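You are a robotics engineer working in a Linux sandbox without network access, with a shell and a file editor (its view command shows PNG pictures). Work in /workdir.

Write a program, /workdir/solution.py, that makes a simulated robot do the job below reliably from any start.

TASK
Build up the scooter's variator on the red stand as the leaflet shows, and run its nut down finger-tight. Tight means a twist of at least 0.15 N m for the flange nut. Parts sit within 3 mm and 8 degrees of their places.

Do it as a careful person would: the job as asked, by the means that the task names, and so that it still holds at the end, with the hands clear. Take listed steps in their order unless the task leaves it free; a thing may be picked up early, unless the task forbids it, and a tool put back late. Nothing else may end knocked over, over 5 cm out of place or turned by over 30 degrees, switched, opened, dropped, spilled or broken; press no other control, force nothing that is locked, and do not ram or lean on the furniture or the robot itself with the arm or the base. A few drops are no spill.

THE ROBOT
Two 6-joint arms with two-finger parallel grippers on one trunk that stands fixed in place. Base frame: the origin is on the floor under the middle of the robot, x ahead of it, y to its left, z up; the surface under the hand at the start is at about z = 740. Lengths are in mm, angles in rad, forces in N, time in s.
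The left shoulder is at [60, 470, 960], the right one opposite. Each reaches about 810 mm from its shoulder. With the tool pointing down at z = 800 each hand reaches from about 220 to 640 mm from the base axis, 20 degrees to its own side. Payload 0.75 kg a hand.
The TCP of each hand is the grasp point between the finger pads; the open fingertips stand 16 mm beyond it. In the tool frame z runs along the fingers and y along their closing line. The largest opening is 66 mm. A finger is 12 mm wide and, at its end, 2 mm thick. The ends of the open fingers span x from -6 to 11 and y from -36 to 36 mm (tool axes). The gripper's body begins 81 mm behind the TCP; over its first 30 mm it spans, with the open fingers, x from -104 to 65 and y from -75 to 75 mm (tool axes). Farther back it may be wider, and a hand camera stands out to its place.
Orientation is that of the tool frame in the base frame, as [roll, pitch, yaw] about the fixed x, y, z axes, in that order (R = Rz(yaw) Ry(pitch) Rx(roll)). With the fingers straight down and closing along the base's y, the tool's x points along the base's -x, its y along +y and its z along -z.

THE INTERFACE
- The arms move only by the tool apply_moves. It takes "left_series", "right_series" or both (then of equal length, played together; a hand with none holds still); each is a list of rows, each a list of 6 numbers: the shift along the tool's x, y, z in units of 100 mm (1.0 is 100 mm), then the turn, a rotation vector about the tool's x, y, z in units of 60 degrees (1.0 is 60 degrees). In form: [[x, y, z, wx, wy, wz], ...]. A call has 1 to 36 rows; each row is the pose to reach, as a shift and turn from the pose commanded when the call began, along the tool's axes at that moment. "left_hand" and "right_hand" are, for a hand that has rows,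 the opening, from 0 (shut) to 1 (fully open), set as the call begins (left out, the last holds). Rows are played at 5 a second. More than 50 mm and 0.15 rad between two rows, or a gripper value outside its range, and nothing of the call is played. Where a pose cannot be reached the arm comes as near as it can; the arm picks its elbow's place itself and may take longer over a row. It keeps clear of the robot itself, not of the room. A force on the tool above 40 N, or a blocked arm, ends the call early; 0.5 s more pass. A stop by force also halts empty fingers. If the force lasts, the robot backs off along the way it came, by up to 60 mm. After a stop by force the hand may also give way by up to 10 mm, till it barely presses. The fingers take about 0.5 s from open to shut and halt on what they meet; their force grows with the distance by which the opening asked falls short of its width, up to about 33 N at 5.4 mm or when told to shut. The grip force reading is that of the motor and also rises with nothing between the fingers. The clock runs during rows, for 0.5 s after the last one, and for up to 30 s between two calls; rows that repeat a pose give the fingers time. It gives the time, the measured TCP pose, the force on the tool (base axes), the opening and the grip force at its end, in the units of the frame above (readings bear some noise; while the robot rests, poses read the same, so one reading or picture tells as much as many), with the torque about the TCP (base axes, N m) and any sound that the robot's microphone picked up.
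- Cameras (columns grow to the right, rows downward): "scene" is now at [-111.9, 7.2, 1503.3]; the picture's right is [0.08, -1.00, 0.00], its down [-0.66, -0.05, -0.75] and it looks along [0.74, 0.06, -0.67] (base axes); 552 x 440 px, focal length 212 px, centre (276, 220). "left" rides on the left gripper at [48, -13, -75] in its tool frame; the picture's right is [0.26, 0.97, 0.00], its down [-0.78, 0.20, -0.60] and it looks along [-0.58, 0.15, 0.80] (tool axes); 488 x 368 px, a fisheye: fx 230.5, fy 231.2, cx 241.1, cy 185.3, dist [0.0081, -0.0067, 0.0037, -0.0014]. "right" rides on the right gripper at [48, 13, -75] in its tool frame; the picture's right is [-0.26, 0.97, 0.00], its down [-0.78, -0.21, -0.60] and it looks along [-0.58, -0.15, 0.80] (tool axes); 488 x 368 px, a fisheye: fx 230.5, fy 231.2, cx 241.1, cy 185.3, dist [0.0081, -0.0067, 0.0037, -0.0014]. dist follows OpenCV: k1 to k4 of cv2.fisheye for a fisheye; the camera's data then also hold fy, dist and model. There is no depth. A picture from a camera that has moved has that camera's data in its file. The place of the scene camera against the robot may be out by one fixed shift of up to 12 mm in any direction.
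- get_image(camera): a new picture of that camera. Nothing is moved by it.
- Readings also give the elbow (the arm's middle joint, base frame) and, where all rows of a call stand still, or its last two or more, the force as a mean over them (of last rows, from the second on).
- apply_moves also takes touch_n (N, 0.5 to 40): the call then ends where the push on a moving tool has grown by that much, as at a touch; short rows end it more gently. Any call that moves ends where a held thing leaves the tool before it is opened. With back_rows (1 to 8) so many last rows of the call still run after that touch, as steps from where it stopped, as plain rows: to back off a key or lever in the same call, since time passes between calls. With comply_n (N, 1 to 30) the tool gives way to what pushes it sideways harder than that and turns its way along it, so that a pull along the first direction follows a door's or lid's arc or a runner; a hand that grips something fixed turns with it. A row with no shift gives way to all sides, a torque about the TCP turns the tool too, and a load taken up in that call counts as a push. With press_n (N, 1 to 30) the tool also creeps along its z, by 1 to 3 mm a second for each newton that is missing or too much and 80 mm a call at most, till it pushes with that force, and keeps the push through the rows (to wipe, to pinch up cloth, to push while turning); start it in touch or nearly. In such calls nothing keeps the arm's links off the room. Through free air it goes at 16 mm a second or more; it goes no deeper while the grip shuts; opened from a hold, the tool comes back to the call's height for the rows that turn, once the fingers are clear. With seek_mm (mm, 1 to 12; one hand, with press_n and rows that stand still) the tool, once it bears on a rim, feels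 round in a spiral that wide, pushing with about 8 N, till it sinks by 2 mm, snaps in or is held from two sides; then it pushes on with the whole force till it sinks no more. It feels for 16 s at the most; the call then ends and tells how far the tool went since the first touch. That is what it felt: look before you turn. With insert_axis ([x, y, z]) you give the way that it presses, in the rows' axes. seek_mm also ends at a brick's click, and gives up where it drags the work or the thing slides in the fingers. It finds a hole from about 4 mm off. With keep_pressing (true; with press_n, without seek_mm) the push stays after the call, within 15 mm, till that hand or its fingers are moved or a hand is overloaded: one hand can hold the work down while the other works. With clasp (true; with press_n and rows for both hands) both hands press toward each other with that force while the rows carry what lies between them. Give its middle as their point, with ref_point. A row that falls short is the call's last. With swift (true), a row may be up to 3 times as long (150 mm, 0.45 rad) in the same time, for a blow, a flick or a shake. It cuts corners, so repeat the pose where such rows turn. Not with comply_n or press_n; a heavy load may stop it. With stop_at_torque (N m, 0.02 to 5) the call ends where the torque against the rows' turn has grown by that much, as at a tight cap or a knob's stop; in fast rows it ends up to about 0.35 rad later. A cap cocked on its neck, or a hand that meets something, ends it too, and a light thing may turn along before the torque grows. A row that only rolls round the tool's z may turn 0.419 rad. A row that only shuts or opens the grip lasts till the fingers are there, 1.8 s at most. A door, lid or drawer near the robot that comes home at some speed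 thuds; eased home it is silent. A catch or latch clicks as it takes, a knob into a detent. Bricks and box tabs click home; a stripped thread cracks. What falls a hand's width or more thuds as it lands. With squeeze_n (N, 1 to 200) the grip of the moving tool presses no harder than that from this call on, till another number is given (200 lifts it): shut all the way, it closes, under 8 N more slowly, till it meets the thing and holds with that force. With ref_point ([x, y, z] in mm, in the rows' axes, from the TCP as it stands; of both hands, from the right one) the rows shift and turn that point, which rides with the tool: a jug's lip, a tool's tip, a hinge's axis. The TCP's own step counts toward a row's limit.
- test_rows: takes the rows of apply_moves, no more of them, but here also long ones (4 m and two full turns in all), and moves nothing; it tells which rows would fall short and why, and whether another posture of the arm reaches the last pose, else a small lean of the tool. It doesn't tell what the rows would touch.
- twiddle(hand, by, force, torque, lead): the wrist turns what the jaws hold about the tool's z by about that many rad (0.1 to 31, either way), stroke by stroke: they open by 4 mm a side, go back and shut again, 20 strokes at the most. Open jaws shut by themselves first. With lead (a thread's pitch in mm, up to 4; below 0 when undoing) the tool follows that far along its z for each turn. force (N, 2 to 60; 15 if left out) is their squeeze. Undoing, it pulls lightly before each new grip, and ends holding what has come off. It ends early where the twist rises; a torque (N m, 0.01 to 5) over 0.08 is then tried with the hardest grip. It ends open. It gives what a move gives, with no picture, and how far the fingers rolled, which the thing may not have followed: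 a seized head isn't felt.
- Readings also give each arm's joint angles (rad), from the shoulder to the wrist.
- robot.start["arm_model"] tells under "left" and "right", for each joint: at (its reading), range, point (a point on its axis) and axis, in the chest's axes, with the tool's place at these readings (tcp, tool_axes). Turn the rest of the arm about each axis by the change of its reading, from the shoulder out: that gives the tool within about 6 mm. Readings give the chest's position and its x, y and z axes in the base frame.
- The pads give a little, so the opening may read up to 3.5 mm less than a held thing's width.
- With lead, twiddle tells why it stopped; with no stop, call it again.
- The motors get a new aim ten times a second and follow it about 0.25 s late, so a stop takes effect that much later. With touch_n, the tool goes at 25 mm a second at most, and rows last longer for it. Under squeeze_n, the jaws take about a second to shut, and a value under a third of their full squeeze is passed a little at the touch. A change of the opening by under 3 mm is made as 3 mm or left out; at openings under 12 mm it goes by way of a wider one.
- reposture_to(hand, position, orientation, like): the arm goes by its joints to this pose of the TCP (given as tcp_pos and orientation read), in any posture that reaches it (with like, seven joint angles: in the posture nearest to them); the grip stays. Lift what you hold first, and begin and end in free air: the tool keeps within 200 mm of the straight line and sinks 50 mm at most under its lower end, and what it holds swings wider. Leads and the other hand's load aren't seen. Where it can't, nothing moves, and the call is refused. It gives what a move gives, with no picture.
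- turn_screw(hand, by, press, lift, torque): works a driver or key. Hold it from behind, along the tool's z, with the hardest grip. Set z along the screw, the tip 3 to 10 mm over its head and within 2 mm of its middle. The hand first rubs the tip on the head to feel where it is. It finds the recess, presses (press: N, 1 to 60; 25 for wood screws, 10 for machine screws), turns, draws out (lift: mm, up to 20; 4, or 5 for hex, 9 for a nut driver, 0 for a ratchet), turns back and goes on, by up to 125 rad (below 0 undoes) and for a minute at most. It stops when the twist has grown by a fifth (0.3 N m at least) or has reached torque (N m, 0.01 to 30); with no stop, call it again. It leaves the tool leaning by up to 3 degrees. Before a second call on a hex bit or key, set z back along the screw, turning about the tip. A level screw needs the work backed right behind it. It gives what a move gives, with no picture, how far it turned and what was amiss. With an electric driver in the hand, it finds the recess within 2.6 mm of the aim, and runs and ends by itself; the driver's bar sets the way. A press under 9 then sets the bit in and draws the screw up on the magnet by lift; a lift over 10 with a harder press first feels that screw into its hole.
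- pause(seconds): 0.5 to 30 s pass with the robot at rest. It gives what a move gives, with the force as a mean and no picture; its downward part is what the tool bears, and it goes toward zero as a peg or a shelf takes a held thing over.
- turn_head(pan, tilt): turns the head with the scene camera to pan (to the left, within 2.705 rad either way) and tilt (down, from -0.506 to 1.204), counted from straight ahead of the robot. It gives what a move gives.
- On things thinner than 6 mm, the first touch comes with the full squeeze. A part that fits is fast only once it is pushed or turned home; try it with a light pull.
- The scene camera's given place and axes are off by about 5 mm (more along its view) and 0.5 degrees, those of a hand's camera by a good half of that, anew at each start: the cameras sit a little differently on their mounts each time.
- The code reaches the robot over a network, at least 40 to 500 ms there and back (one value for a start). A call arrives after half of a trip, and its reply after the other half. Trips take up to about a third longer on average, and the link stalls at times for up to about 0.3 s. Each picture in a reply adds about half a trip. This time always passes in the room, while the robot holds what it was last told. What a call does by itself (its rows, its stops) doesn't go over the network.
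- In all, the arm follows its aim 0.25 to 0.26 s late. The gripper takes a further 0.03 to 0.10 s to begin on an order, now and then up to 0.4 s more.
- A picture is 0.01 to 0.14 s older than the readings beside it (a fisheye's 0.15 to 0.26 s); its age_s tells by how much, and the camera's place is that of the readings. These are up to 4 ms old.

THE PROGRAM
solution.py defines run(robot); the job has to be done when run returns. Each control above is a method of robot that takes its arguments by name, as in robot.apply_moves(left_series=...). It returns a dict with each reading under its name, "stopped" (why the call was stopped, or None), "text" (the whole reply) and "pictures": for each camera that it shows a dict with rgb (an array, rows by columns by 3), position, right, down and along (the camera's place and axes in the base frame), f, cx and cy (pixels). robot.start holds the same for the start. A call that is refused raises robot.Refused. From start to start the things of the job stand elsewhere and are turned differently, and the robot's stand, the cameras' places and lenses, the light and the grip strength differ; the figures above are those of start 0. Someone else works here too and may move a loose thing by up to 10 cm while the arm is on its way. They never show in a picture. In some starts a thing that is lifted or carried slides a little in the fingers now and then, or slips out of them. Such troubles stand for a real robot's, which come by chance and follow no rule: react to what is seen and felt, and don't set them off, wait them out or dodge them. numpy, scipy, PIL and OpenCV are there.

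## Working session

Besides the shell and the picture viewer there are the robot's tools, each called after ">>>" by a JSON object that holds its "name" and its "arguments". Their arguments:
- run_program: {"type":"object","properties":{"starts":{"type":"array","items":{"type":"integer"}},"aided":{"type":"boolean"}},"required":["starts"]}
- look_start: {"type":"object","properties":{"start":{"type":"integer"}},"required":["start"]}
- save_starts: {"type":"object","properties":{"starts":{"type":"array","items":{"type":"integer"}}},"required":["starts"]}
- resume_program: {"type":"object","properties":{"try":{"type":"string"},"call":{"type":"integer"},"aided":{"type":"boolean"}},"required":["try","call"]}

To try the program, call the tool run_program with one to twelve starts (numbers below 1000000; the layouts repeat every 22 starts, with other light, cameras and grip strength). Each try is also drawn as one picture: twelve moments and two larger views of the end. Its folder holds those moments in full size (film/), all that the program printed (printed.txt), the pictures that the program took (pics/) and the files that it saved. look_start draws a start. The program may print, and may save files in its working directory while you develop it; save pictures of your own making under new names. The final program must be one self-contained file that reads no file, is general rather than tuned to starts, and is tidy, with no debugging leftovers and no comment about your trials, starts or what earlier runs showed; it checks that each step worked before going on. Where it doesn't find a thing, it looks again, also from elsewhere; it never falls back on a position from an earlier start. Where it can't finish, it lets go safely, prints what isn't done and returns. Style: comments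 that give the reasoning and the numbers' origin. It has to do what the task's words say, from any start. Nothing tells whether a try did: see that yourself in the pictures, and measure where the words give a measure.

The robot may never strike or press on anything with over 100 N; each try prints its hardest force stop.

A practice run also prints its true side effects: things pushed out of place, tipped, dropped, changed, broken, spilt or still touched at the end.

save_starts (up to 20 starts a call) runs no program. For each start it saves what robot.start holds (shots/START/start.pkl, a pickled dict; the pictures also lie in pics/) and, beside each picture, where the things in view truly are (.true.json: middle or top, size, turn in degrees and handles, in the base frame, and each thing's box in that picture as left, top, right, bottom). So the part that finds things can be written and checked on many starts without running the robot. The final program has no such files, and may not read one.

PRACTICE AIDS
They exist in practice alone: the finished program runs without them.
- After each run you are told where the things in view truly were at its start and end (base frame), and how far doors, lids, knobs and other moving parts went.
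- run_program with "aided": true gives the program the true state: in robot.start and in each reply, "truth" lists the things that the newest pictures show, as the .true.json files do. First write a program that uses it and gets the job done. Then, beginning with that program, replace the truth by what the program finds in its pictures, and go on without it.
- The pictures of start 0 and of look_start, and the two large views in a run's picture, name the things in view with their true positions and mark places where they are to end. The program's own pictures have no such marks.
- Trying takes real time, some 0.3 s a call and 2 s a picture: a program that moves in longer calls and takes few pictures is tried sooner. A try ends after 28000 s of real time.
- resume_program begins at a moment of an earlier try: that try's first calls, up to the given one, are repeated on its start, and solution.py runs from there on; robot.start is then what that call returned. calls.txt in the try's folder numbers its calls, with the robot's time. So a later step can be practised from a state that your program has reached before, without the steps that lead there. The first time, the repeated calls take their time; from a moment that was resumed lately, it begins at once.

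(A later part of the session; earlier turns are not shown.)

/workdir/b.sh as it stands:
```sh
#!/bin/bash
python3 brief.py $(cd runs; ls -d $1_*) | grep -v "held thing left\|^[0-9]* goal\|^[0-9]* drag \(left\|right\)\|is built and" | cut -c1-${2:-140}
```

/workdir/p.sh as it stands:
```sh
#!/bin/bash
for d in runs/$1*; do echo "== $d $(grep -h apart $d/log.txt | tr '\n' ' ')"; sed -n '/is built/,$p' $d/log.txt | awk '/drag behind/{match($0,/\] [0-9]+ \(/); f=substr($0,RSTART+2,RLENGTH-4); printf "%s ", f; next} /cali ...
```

>>> {"name": "run_program", "arguments": {"starts": [264,265,267,269,270,271,272,274]}}

```text
start 264: the program ran to its end; ended at 1179 s after 511 calls; force stops 0; side effects: none; picture: runs/049_start264/film.png
truly, at the start (base frame, mm): variator pulley middle [459.0, 48.0, 781.0], turned 33.0 degrees; steel boss middle [611.0, 372.0, 768.0], turned 84.0 degrees; ramp plate middle [465.0, -132.0, 761.0], turned 72.0 degrees; roller weight middle [667.0, 304.0, 750.0], turned -38.0 degrees; roller weight middle [647.0, -162.0, 759.0], turned -118.0 degrees; roller weight middle [572.0, 357.0, 759.0], turned 140.0 degrees; roller weight middle [485.0, -241.0, 759.0], turned 159.0 degrees; roller weight middle [547.0, 168.0, 759.0], turned -88.0 degrees; roller weight middle [563.0, -127.0, 759.0], turned 19.0 degrees; slide piece middle [439.0, 194.0, 758.0], turned 127.0 degrees; slide piece middle [546.0, 206.0, 758.0], turned -161.0 degrees; slide piece middle [481.0, 294.0, 758.0], turned 1.0 degrees; flange nut middle [412.0, -284.0, 746.0], turned 170.0 degrees; parts board middle [540.0, -185.0, 748.0], turned -90.0 degrees; parts board middle [540.0, 265.0, 748.0], turned -90.0 degrees
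truly, at the end (base frame, mm): variator pulley middle [449.0, 47.0, 781.0], turned 38.0 degrees; ramp plate middle [449.0, 48.0, 799.0], turned 157.0 degrees; slide piece middle [403.0, 66.0, 797.0], turned 158.0 degrees; slide piece middle [455.0, -1.0, 797.0], turned -82.0 degrees; slide piece middle [487.0, 78.0, 797.0], turned 37.0 degrees; flange nut middle [449.0, 47.0, 812.0], turned 143.0 degrees; duster middle [509.0, 507.0, 759.0], its own corners [[434.0, 566.0, 769.0], [487.0, 512.0, 741.0], [467.0, 449.0, 741.0], [581.0, 581.0, 741.0]], 28% lying open; parts board middle [540.0, 265.0, 748.0], turned -90.0 degrees; parts board middle [540.0, -185.0, 748.0], turned -90.0 degrees
the variator is built and its nut is tight
the stand is back in its place

start 265: the program ran to its end; ended at 1304 s after 604 calls; force stops 0; side effects: none; picture: runs/049_start265/film.png
truly, at the start (base frame, mm): variator pulley middle [532.0, 47.0, 781.0], turned -90.0 degrees; steel boss middle [578.0, 135.0, 751.0], turned 4.0 degrees; ramp plate middle [495.0, -105.0, 763.0], turned 79.0 degrees; roller weight middle [509.0, 236.0, 759.0], turned -96.0 degrees; roller weight middle [503.0, -209.0, 759.0], turned 24.0 degrees; roller weight middle [568.0, 310.0, 759.0], turned -170.0 degrees; roller weight middle [660.0, -250.0, 750.0], turned 85.0 degrees; roller weight middle [417.0, 356.0, 747.0], turned -37.0 degrees; roller weight middle [611.0, -88.0, 759.0], turned 103.0 degrees; slide piece middle [521.0, 324.0, 758.0], turned 120.0 degrees; slide piece middle [567.0, 227.0, 758.0], turned -44.0 degrees; slide piece middle [527.0, 393.0, 746.0], turned -144.0 degrees; flange nut middle [589.0, -271.0, 755.0], turned 166.0 degrees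; parts board middle [540.0, 265.0, 748.0], turned -90.0 degrees; parts board middle [525.0, -170.0, 748.0], turned -95.0 degrees; duster middle [509.0, 507.0, 759.0], its own corners [[434.0, 565.0, 769.0], [487.0, 512.0, 741.0], [467.0, 449.0, 741.0], [581.0, 580.0, 741.0]], 28% lying open
truly, at the end (base frame, mm): variator pulley middle [519.0, 46.0, 781.0], turned -90.0 degrees; ramp plate middle [518.0, 45.0, 799.0], turned 149.0 degrees; slide piece middle [475.0, 71.0, 797.0], turned 149.0 degrees; slide piece middle [518.0, -4.0, 797.0], turned -90.0 degrees; slide piece middle [561.0, 70.0, 797.0], turned 29.0 degrees; flange nut middle [519.0, 46.0, 812.0], turned 136.0 degrees; duster middle [509.0, 507.0, 759.0], its own corners [[434.0, 565.0, 769.0], [487.0, 512.0, 741.0], [467.0, 449.0, 741.0], [581.0, 580.0, 741.0]], 28% lying open; parts board middle [540.0, 265.0, 748.0], turned -90.0 degrees; parts board middle [526.0, -169.0, 748.0], turned -94.0 degrees
the variator is built and its nut is tight
the stand is back in its place

start 267: the program ran to its end; ended at 1576 s after 703 calls; force stops 1, the hardest at 40 N; side effects: none; picture: runs/049_start267/film.png
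truly, at the start (base frame, mm): variator pulley middle [495.0, 29.0, 781.0], turned -96.0 degrees; steel boss middle [649.0, 120.0, 751.0], turned 0.0 degrees; ramp plate middle [469.0, -146.0, 762.0], turned 26.0 degrees; roller weight middle [546.0, 175.0, 759.0], turned 102.0 degrees; roller weight middle [645.0, -192.0, 759.0], turned 75.0 degrees; roller weight middle [521.0, 269.0, 759.0], turned 101.0 degrees; roller weight middle [570.0, -159.0, 759.0], turned 126.0 degrees; roller weight middle [573.0, 308.0, 759.0], turned -160.0 degrees; roller weight middle [598.0, -321.0, 747.0], turned -114.0 degrees; slide piece middle [494.0, 403.0, 746.0], turned -55.0 degrees; flange nut middle [508.0, -279.0, 755.0], turned 65.0 degrees; duster middle [509.0, 507.0, 759.0], its own corners [[434.0, 566.0, 769.0], [487.0, 512.0, 741.0], [467.0, 449.0, 741.0], [581.0, 581.0, 741.0]], 28% lying open; parts board middle [540.0, -185.0, 748.0], turned -90.0 degrees
truly, at the end (base frame, mm): variator pulley middle [484.0, 26.0, 781.0], turned -107.0 degrees; ramp plate middle [484.0, 27.0, 799.0], turned 132.0 degrees; slide piece middle [451.0, 63.0, 797.0], turned 132.0 degrees; slide piece middle [469.0, -20.0, 797.0], turned -107.0 degrees; slide piece middle [532.0, 37.0, 797.0], turned 12.0 degrees; flange nut middle [484.0, 26.0, 812.0], turned 119.0 degrees; duster middle [509.0, 507.0, 759.0], its own corners [[434.0, 566.0, 769.0], [487.0, 512.0, 741.0], [467.0, 449.0, 741.0], [581.0, 581.0, 741.0]], 28% lying open; parts board middle [540.0, 265.0, 748.0], turned -90.0 degrees; parts board middle [540.0, -185.0, 748.0], turned -90.0 degrees
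the boss is not in the fingers as planned
a pose is out of reach
the variator is built and its nut is tight
the stand is back in its place

start 269: the program ran to its end; ended at 1217 s after 544 calls; force stops 0; side effects: none; picture: runs/049_start269/film.png
truly, at the start (base frame, mm): variator pulley middle [578.0, 51.0, 781.0], turned 152.0 degrees; steel boss middle [520.0, 234.0, 768.0], turned 49.0 degrees; ramp plate middle [517.0, -135.0, 763.0], turned 24.0 degrees; roller weight middle [550.0, 358.0, 759.0], turned -83.0 degrees; roller weight middle [441.0, -299.0, 759.0], turned 165.0 degrees; roller weight middle [642.0, 333.0, 759.0], turned 91.0 degrees; roller weight middle [634.0, -220.0, 759.0], turned 53.0 degrees; roller weight middle [406.0, 296.0, 747.0], turned 61.0 degrees; roller weight middle [677.0, -279.0, 747.0], turned -61.0 degrees; slide piece middle [567.0, 232.0, 758.0], turned -147.0 degrees; slide piece middle [521.0, 310.0, 758.0], turned 32.0 degrees; slide piece middle [630.0, 280.0, 758.0], turned -45.0 degrees; flange nut middle [497.0, -287.0, 755.0], turned -59.0 degrees; parts board middle [541.0, -192.0, 748.0], turned -89.0 degrees; parts board middle [548.0, 269.0, 748.0], turned -91.0 degrees
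truly, at the end (base frame, mm): variator pulley middle [566.0, 45.0, 781.0], turned 147.0 degrees; ramp plate middle [567.0, 44.0, 799.0], turned 27.0 degrees; slide piece middle [525.0, 71.0, 797.0], turned 147.0 degrees; slide piece middle [610.0, 66.0, 797.0], turned 27.0 degrees; slide piece middle [563.0, -5.0, 797.0], turned -93.0 degrees; flange nut middle [566.0, 45.0, 812.0], turned -107.0 degrees; duster middle [509.0, 507.0, 759.0], its own corners [[434.0, 566.0, 769.0], [487.0, 512.0, 741.0], [467.0, 449.0, 741.0], [581.0, 581.0, 741.0]], 28% lying open; parts board middle [548.0, 269.0, 748.0], turned -91.0 degrees; parts board middle [541.0, -192.0, 748.0], turned -89.0 degrees
the variator is built and its nut is tight
the stand is back in its place

start 270: the program ran to its end; ended at 1365 s after 598 calls; force stops 1, the hardest at 40 N; side effects: none; picture: runs/049_start270/film.png
truly, at the start (base frame, mm): variator pulley middle [465.0, 43.0, 781.0], turned 95.0 degrees; steel boss middle [513.0, 187.0, 768.0], turned 100.0 degrees; ramp plate middle [515.0, -100.0, 762.0], turned -176.0 degrees; roller weight middle [554.0, 208.0, 759.0], turned -23.0 degrees; roller weight middle [668.0, -263.0, 747.0], turned -74.0 degrees; roller weight middle [679.0, 355.0, 747.0], turned -132.0 degrees; roller weight middle [513.0, -230.0, 759.0], turned -150.0 degrees; roller weight middle [495.0, 384.0, 750.0], turned 170.0 degrees; roller weight middle [626.0, -149.0, 759.0], turned 179.0 degrees; slide piece middle [457.0, 209.0, 758.0], turned 102.0 degrees; slide piece middle [596.0, 375.0, 758.0], turned 81.0 degrees; slide piece middle [547.0, 412.0, 746.0], turned -175.0 degrees; flange nut middle [614.0, -211.0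, 755.0], turned 24.0 degrees; parts board middle [540.0, 265.0, 748.0], turned -90.0 degrees; parts board middle [535.0, -183.0, 748.0], turned -91.0 degrees
truly, at the end (base frame, mm): variator pulley middle [456.0, 44.0, 781.0], turned 99.0 degrees; ramp plate middle [456.0, 44.0, 799.0], turned -142.0 degrees; slide piece middle [448.0, 92.0, 797.0], turned 98.0 degrees; slide piece middle [501.0, 26.0, 797.0], turned -22.0 degrees; slide piece middle [416.0, 13.0, 797.0], turned -141.0 degrees; flange nut middle [456.0, 44.0, 812.0], turned 25.0 degrees; duster middle [509.0, 507.0, 759.0], its own corners [[434.0, 566.0, 769.0], [487.0, 512.0, 741.0], [468.0, 449.0, 741.0], [581.0, 580.0, 741.0]], 28% lying open; parts board middle [540.0, 265.0, 748.0], turned -90.0 degrees; parts board middle [535.0, -183.0, 748.0], turned -91.0 degrees
no boss is in sight
the variator is built and its nut is tight
the stand is back in its place

start 271: the program ran to its end; ended at 1751 s after 691 calls; force stops 0; side effects: none; picture: runs/049_start271/film.png
truly, at the start (base frame, mm): variator pulley middle [470.0, -85.0, 781.0], turned 172.0 degrees; steel boss middle [492.0, 138.0, 768.0], turned 54.0 degrees; ramp plate middle [540.0, -252.0, 763.0], turned 179.0 degrees; roller weight middle [597.0, 263.0, 759.0], turned 31.0 degrees; roller weight middle [674.0, 211.0, 750.0], turned -51.0 degrees; roller weight middle [542.0, -348.0, 759.0], turned 37.0 degrees; roller weight middle [558.0, 64.0, 759.0], turned 49.0 degrees; roller weight middle [498.0, -347.0, 759.0], turned 71.0 degrees; slide piece middle [433.0, 31.0, 746.0], turned -76.0 degrees; slide piece middle [491.0, 60.0, 758.0], turned 130.0 degrees; slide piece middle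 [650.0, 104.0, 758.0], turned -37.0 degrees; flange nut middle [445.0, -360.0, 755.0], turned -27.0 degrees; parts board middle [539.0, -295.0, 748.0], turned -88.0 degrees; parts board middle [540.0, 165.0, 748.0], turned -90.0 degrees
truly, at the end (base frame, mm): variator pulley middle [460.0, -80.0, 781.0], turned 174.0 degrees; ramp plate middle [459.0, -80.0, 799.0], turned -67.0 degrees; slide piece middle [409.0, -74.0, 797.0], turned 174.0 degrees; slide piece middle [489.0, -40.0, 797.0], turned 53.0 degrees; slide piece middle [479.0, -125.0, 797.0], turned -66.0 degrees; flange nut middle [460.0, -80.0, 812.0], turned -20.0 degrees; duster middle [509.0, 407.0, 759.0], its own corners [[434.0, 465.0, 769.0], [487.0, 412.0, 741.0], [467.0, 349.0, 741.0], [581.0, 480.0, 741.0]], 28% lying open; parts board middle [539.0, -295.0, 748.0], turned -88.0 degrees; parts board middle [540.0, 165.0, 748.0], turned -90.0 degrees
the boss is not in the fingers as planned
no boss is in sight
a part has slipped out of the left hand
the variator is built and its nut is tight
the stand is back in its place

start 272: the program ran to its end; ended at 1366 s after 586 calls; force stops 0; side effects: none; picture: runs/049_start272/film.png
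truly, at the start (base frame, mm): variator pulley middle [588.0, 45.0, 781.0], turned 174.0 degrees; steel boss middle [560.0, 190.0, 768.0], turned -74.0 degrees; ramp plate middle [659.0, -130.0, 758.0], turned 52.0 degrees; roller weight middle [644.0, 360.0, 759.0], turned -177.0 degrees; roller weight middle [390.0, -247.0, 750.0], turned -175.0 degrees; roller weight middle [606.0, 174.0, 759.0], turned -170.0 degrees; roller weight middle [623.0, -269.0, 759.0], turned 172.0 degrees; roller weight middle [654.0, 172.0, 759.0], turned -52.0 degrees; roller weight middle [587.0, -245.0, 759.0], turned -12.0 degrees; slide piece middle [495.0, 125.0, 746.0], turned -145.0 degrees; slide piece middle [537.0, 383.0, 752.0], turned 111.0 degrees; slide piece middle [448.0, 205.0, 750.0], turned 99.0 degrees; flange nut middle [539.0, -288.0, 755.0], turned 83.0 degrees; parts board middle [595.0, -189.0, 748.0], turned -89.0 degrees; parts board middle [590.0, 265.0, 748.0], turned -90.0 degrees
truly, at the end (base frame, mm): variator pulley middle [575.0, 37.0, 781.0], turned 175.0 degrees; ramp plate middle [574.0, 38.0, 799.0], turned 54.0 degrees; slide piece middle [524.0, 43.0, 797.0], turned 175.0 degrees; slide piece middle [595.0, -7.0, 797.0], turned -66.0 degrees; slide piece middle [603.0, 77.0, 797.0], turned 54.0 degrees; flange nut middle [575.0, 37.0, 812.0], turned 100.0 degrees; duster middle [559.0, 507.0, 759.0], its own corners [[484.0, 565.0, 769.0], [537.0, 512.0, 741.0], [517.0, 449.0, 741.0], [631.0, 580.0, 741.0]], 28% lying open; parts board middle [590.0, 265.0, 748.0], turned -90.0 degrees; parts board middle [595.0, -189.0, 748.0], turned -89.0 degrees
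the variator is built and its nut is tight
the stand is back in its place

start 274: the program ran to its end; ended at 1384 s after 628 calls; force stops 0; side effects: none; picture: runs/049_start274/film.png
truly, at the start (base frame, mm): variator pulley middle [491.0, 7.0, 781.0], turned -8.0 degrees; steel boss middle [474.0, 221.0, 768.0], turned -17.0 degrees; ramp plate middle [464.0, -177.0, 761.0], turned 149.0 degrees; roller weight middle [473.0, 109.0, 759.0], turned -63.0 degrees; roller weight middle [561.0, -255.0, 759.0], turned -90.0 degrees; roller weight middle [504.0, 274.0, 759.0], turned 77.0 degrees; roller weight middle [637.0, -109.0, 747.0], turned 23.0 degrees; roller weight middle [647.0, 263.0, 759.0], turned 135.0 degrees; roller weight middle [659.0, -276.0, 750.0], turned 89.0 degrees; slide piece middle [525.0, 181.0, 758.0], turned -76.0 degrees; slide piece middle [432.0, 289.0, 758.0], turned 110.0 degrees; slide piece middle [577.0, 340.0, 746.0], turned 35.0 degrees; flange nut middle [447.0, -320.0, 755.0], turned 20.0 degrees; parts board middle [540.0, -235.0, 748.0], turned -90.0 degrees; parts board middle [540.0, 215.0, 748.0], turned -90.0 degrees
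truly, at the end (base frame, mm): variator pulley middle [481.0, 6.0, 781.0], turned -24.0 degrees; ramp plate middle [480.0, 6.0, 799.0], turned -144.0 degrees; slide piece middle [440.0, -23.0, 797.0], turned -144.0 degrees; slide piece middle [475.0, 55.0, 797.0], turned 96.0 degrees; slide piece middle [525.0, -14.0, 797.0], turned -24.0 degrees; flange nut middle [481.0, 6.0, 812.0], turned 22.0 degrees; duster middle [509.0, 457.0, 759.0], its own corners [[434.0, 515.0, 769.0], [487.0, 462.0, 741.0], [467.0, 399.0, 741.0], [581.0, 530.0, 741.0]], 28% lying open; parts board middle [540.0, -235.0, 748.0], turned -90.0 degrees; parts board middle [540.0, 215.0, 748.0], turned -90.0 degrees
no nut is in sight
the variator is built and its nut is tight
the stand is back in its place
```

```bash
cd /workdir; ./p.sh 049; ./b.sh 049 | grep -v " room \| push \|is back\|apart" | cut -c1-160
```

```text
== runs/049_start264   apart 0.3 
| room 24 24 right 28 31 28 30 25 22 28 26 
== runs/049_start265   apart 1.0 

   arrived (-0.5 0.7 -8.0 | 0.1 0.9 0.2)
| room 15 27 right 30 35 | room 27 27 left 19 27 33 26 30 29 27 29 19 28 26 31 
== runs/049_start267   apart 0.3 
| room 18 18 left 17 30 21 24 27 22 27 31 27 32 
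== runs/049_start269   apart 0.3 
| room 24 24 left 18 25 29 25 19 24 28 26 24 25 30 29 28 30 27 29 
== runs/049_start270   apart 0.4 
| room 36 36 right 21 35 32 21 21 25 26 28 
== runs/049_start271   apart 0.5 
| room 12 23 left 30 31 | room 19 19 left 31 32 32 25 30 29 31 28 29 29 
== runs/049_start272   apart 0.7 
| room 36 36 left 14 20 26 27 25 22 23 27 29 27 23 27 29 20 22 28 
== runs/049_start274   apart 0.5 
| room 14 15 left 22 27 22 24 28 28 20 28 22 26 
===== 049_start264 289
89 hold 46 w 14.0 0.71 0.76 49 (-1.4 -0.9 2.8 | -0.0 -19.9 0.2)
194 feel (0, 0) over (0.5 0.5 12.2 | 0.1 0.1 -0.1) top 9.0
217 feel (0, 0) over (0.9 0.2 13.9 | 0.0 -0.2 0.4) top 9.0
223 feel (1.8, 0) over (-0.5 -0.2 13.8 | -0.1 -0.0 -0.1) top 9.0
plans b3 r14 r16 r20 r14 r36 r48 p5 s2 s4 s9 n2
===== 049_start265 336
plans b99 b1 r100 r10 r10 r14 r13 r87 r14 r81 r28 p6 s2 s176 s110 s5 s6 n4
===== 049_start267 355
61 the boss is not in the fingers as planned
65 a pose is out of reach
72 pre-grasp 50 0.39 (1.6 3.8 -0.5 | 0.3 0.4 -0.5)
150 hold 87 w 18.8 0.65 0.86 64 (0.7 0.0 -1.2 | 0.2 8.8 0.1)
212 left arm stopped: stopped in row 1 (left hand): the force on the tool passed its limit at 40 N (the readings are from after the stop); t
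213 hold 115 w 21.2 0.25 0.39 92 (-0.5 -0.8 0.2 | -0.1 -4.0 0.2)
214 hold 116 w 21.2 0.00 0.12 92 (-0.5 -0.8 0.5 | -0.0 0.1 -0.2)
plans b227 b94 b110 b110 b1 r12 r17 r37 r13 r95 r12 r40 p6 s197 s92 s2 s205 s110 s3 s30 n1
===== 049_start269 310
40 drag behind [20.2 14.1 -0. ] [-2.4, 2.2, -0.5] 3 (-20.2 -14.1 0.5 | 0.1 -0.1 -0.1)
plans b1 r95 r10 r15 r13 r26 r30 r101 r28 p4 s4 s5 s20 s7 n2
===== 049_start270 324
42 no boss is in sight
176 right arm stopped: stopped in row 5 (right hand): the force on the tool passed its limit at 40 N (the readings are from after the stop);
177 short (154.0 -102.5 -14.0 | -16.0 0.7 -28.7) [ 0.7  1.   0.6 -0.1  1.6 -0.4] [ 1.   0.7  1.2  0.1  1.1 -0.7]
plans b1 r24 r11 r16 r27 r101 r18 r101 r14 p19 s2 s196 s97 s5 s8 n71 n1
===== 049_start271 355
62 the boss is not in the fingers as planned
63 no boss is in sight
76 a part has slipped out of the left hand
plans s183 b1 b9 b10 r12 r13 r80 r13 r18 r81 r15 r29 p6 s108 s2 s11 s91 s7 n1
===== 049_start272 339
39 hold 22 w 19.1 0.54 0.66 93 (-3.0 0.2 -2.2 | -8.0 -0.8 14.1)
98 seat roller 0.42 0.53 159 [28.7 16.8 41.7 | z -0.50 0.87 0.03 yaw -150.6] (0.2 0.8 0.2 | -1.5 -0.6 -0.0)
128 feel (0, 0) over (0.1 -0.4 11.2 | -0.0 -0.0 -0.0) top 7.0
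190 feel (0, 0) over (0.7 -0.6 33.3 | -0.3 -0.1 -0.3) top 30.5
246 examine 115 [('slide', '0.38', '[538.4 380.2 759.6 | z -0.88 -0.01 -0.48 yaw -86.2]'), ('slide', '0.37', '[539.3 381.5 757.6 | z -0.88 0
247 examine 116 [('slide', '0.34', '[539.9 381.0 756.8 | z -0.88 -0.00 -0.48 yaw -85.5]'), ('slide', '0.33', '[539.0 384.2 752.2 | z 0.72 -0
248 examine 117 [('slide', '0.30', '[539.0 383.0 750.7 | z 0.07 0.06 1.00 yaw 120.8]'), ('slide', '0.29', '[539.0 384.2 752.1 | z 0.72 -0.17
250 pre-grasp 118 0.28 (1.8 -2.2 -0.4 | 2.8 1.2 -2.9)
plans s174R b6 r15 r17 r24 r22 r17 r29 p93 p1 s5 s93 s4 s63 s83 s6 n1
===== 049_start274 336
102 forgetting nut [ 443.1 -323.3  754.9] in view 50
121 feel (0, 0) over (0.6 0.3 11.5 | 0.1 -0.0 -0.2) top 7.0
219 feel (0, 0) over (0.2 -0.2 13.4 | -0.2 -0.3 0.1) top 9.0
236 hold 110 w 18.5 0.20 0.25 85 (-2.4 -3.9 -1.7 | -0.3 4.9 -1.4)
237 hold 111 w 18.5 0.24 0.28 99 (-0.4 0.5 -1.0 | -9.8 -2.2 5.5)
270 no nut is in sight
303 stand in 155 right 0.86 216 (-1.1 -4.3 1.2 | 0.2 0.3 -1.5)
310 stand in 157 right 0.46 219 (-1.0 -10.2 -1.2 | -0.0 -0.0 0.9)
314 stand in 158 right 0.62 204 (-0.8 -6.9 -1.0 | -0.2 0.0 -0.3)
318 stand in 159 right 0.91 204 (-1.1 -4.5 0.9 | 0.1 0.3 -3.1)
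plans b1 r17 r13 r14 r121 r13 r22 r143 r21 p5 s3 s5 s228R s106 s5 n2
```

```bash
cd /workdir && ls && wc -l src/*.py && cat b.sh p.sh build.py
```

```text
b.sh
brief.py
build.py
crop.py
dev.py
devhook.py
edit.py
exp
lib0.py
mont.py
p.sh
pics
replay.py
res.py
runs
shots
solution.py
src
src_v1
src_v2
src_v3
src_v4
src_v5
src_v6
src_v7
start0
t1.py
t10.py
t11.py
t12.py
t13.py
t14.py
t15.py
t16.py
t17.py
t18.py
t19.py
t2.py
t20.py
t21.py
t22.py
t23.py
t24.py
t25.py
t26.py
t27.py
t28.py
t29.py
t3.py
t30.py
t31.py
t32.py
t33.py
t34.py
t35.py
t36.py
t37.py
t38.py
t39.py
t4.py
t40.py
t41.py
t42.py
t43.py
t44.py
t45.py
t46.py
t47.py
t48.py
t49.py
t5.py
t50.py
t51.py
t52.py
t53.py
t54.py
t55.py
t56.py
t57.py
t58.py
t59.py
t6.py
t60.py
t61.py
t62.py
t63.py
t64.py
t7.py
t7x.py
t8.py
t9.py
tab.py
unused.py
vis0.py
   103 src/a_base.py
   113 src/b_shape.py
   152 src/c_models.py
   189 src/d_view.py
   321 src/e_arm.py
    85 src/f_colour.py
   173 src/g_bench.py
   348 src/h_find.py
   243 src/i_grasp.py
   390 src/j_job.py
   562 src/k_steps.py
  2679 total
#!/bin/bash
python3 brief.py $(cd runs; ls -d $1_*) | grep -v "held thing left\|^[0-9]* goal\|^[0-9]* drag \(left\|right\)\|is built and" | cut -c1-${2:-140}
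#!/bin/bash
for d in runs/$1*; do echo "== $d $(grep -h apart $d/log.txt | tr '\n' ' ')"; sed -n '/is built/,$p' $d/log.txt | awk '/drag behind/{match($0,/\] [0-9]+ \(/); f=substr($0,RSTART+2,RLENGTH-4); printf "%s ", f; next} /calibrated|stand in|is built|is back/{next} /room/{printf "| room %.0f %.0f ", $2, $3; next} /push/{printf "%s ", $2; next} /stopped/{printf "STOP "; next} {print ""; print} END{print ""}' | cut -c1-250; done
import sys,glob,re
args=sys.argv[1:]; final='--final' in args
text=''.join(open(f).read() for f in sorted(glob.glob('/workdir/src/*.py')))
if final:
    text=''.join(l for l in text.splitlines(True) if not l.rstrip().endswith('#D'))
else:
    text+='\n\n'+open('/workdir/devhook.py').read()
    for f in args: text+='\n\n'+open(f).read()
open('/workdir/solution.py','w').write(text)
compile(text,'solution.py','exec')
```

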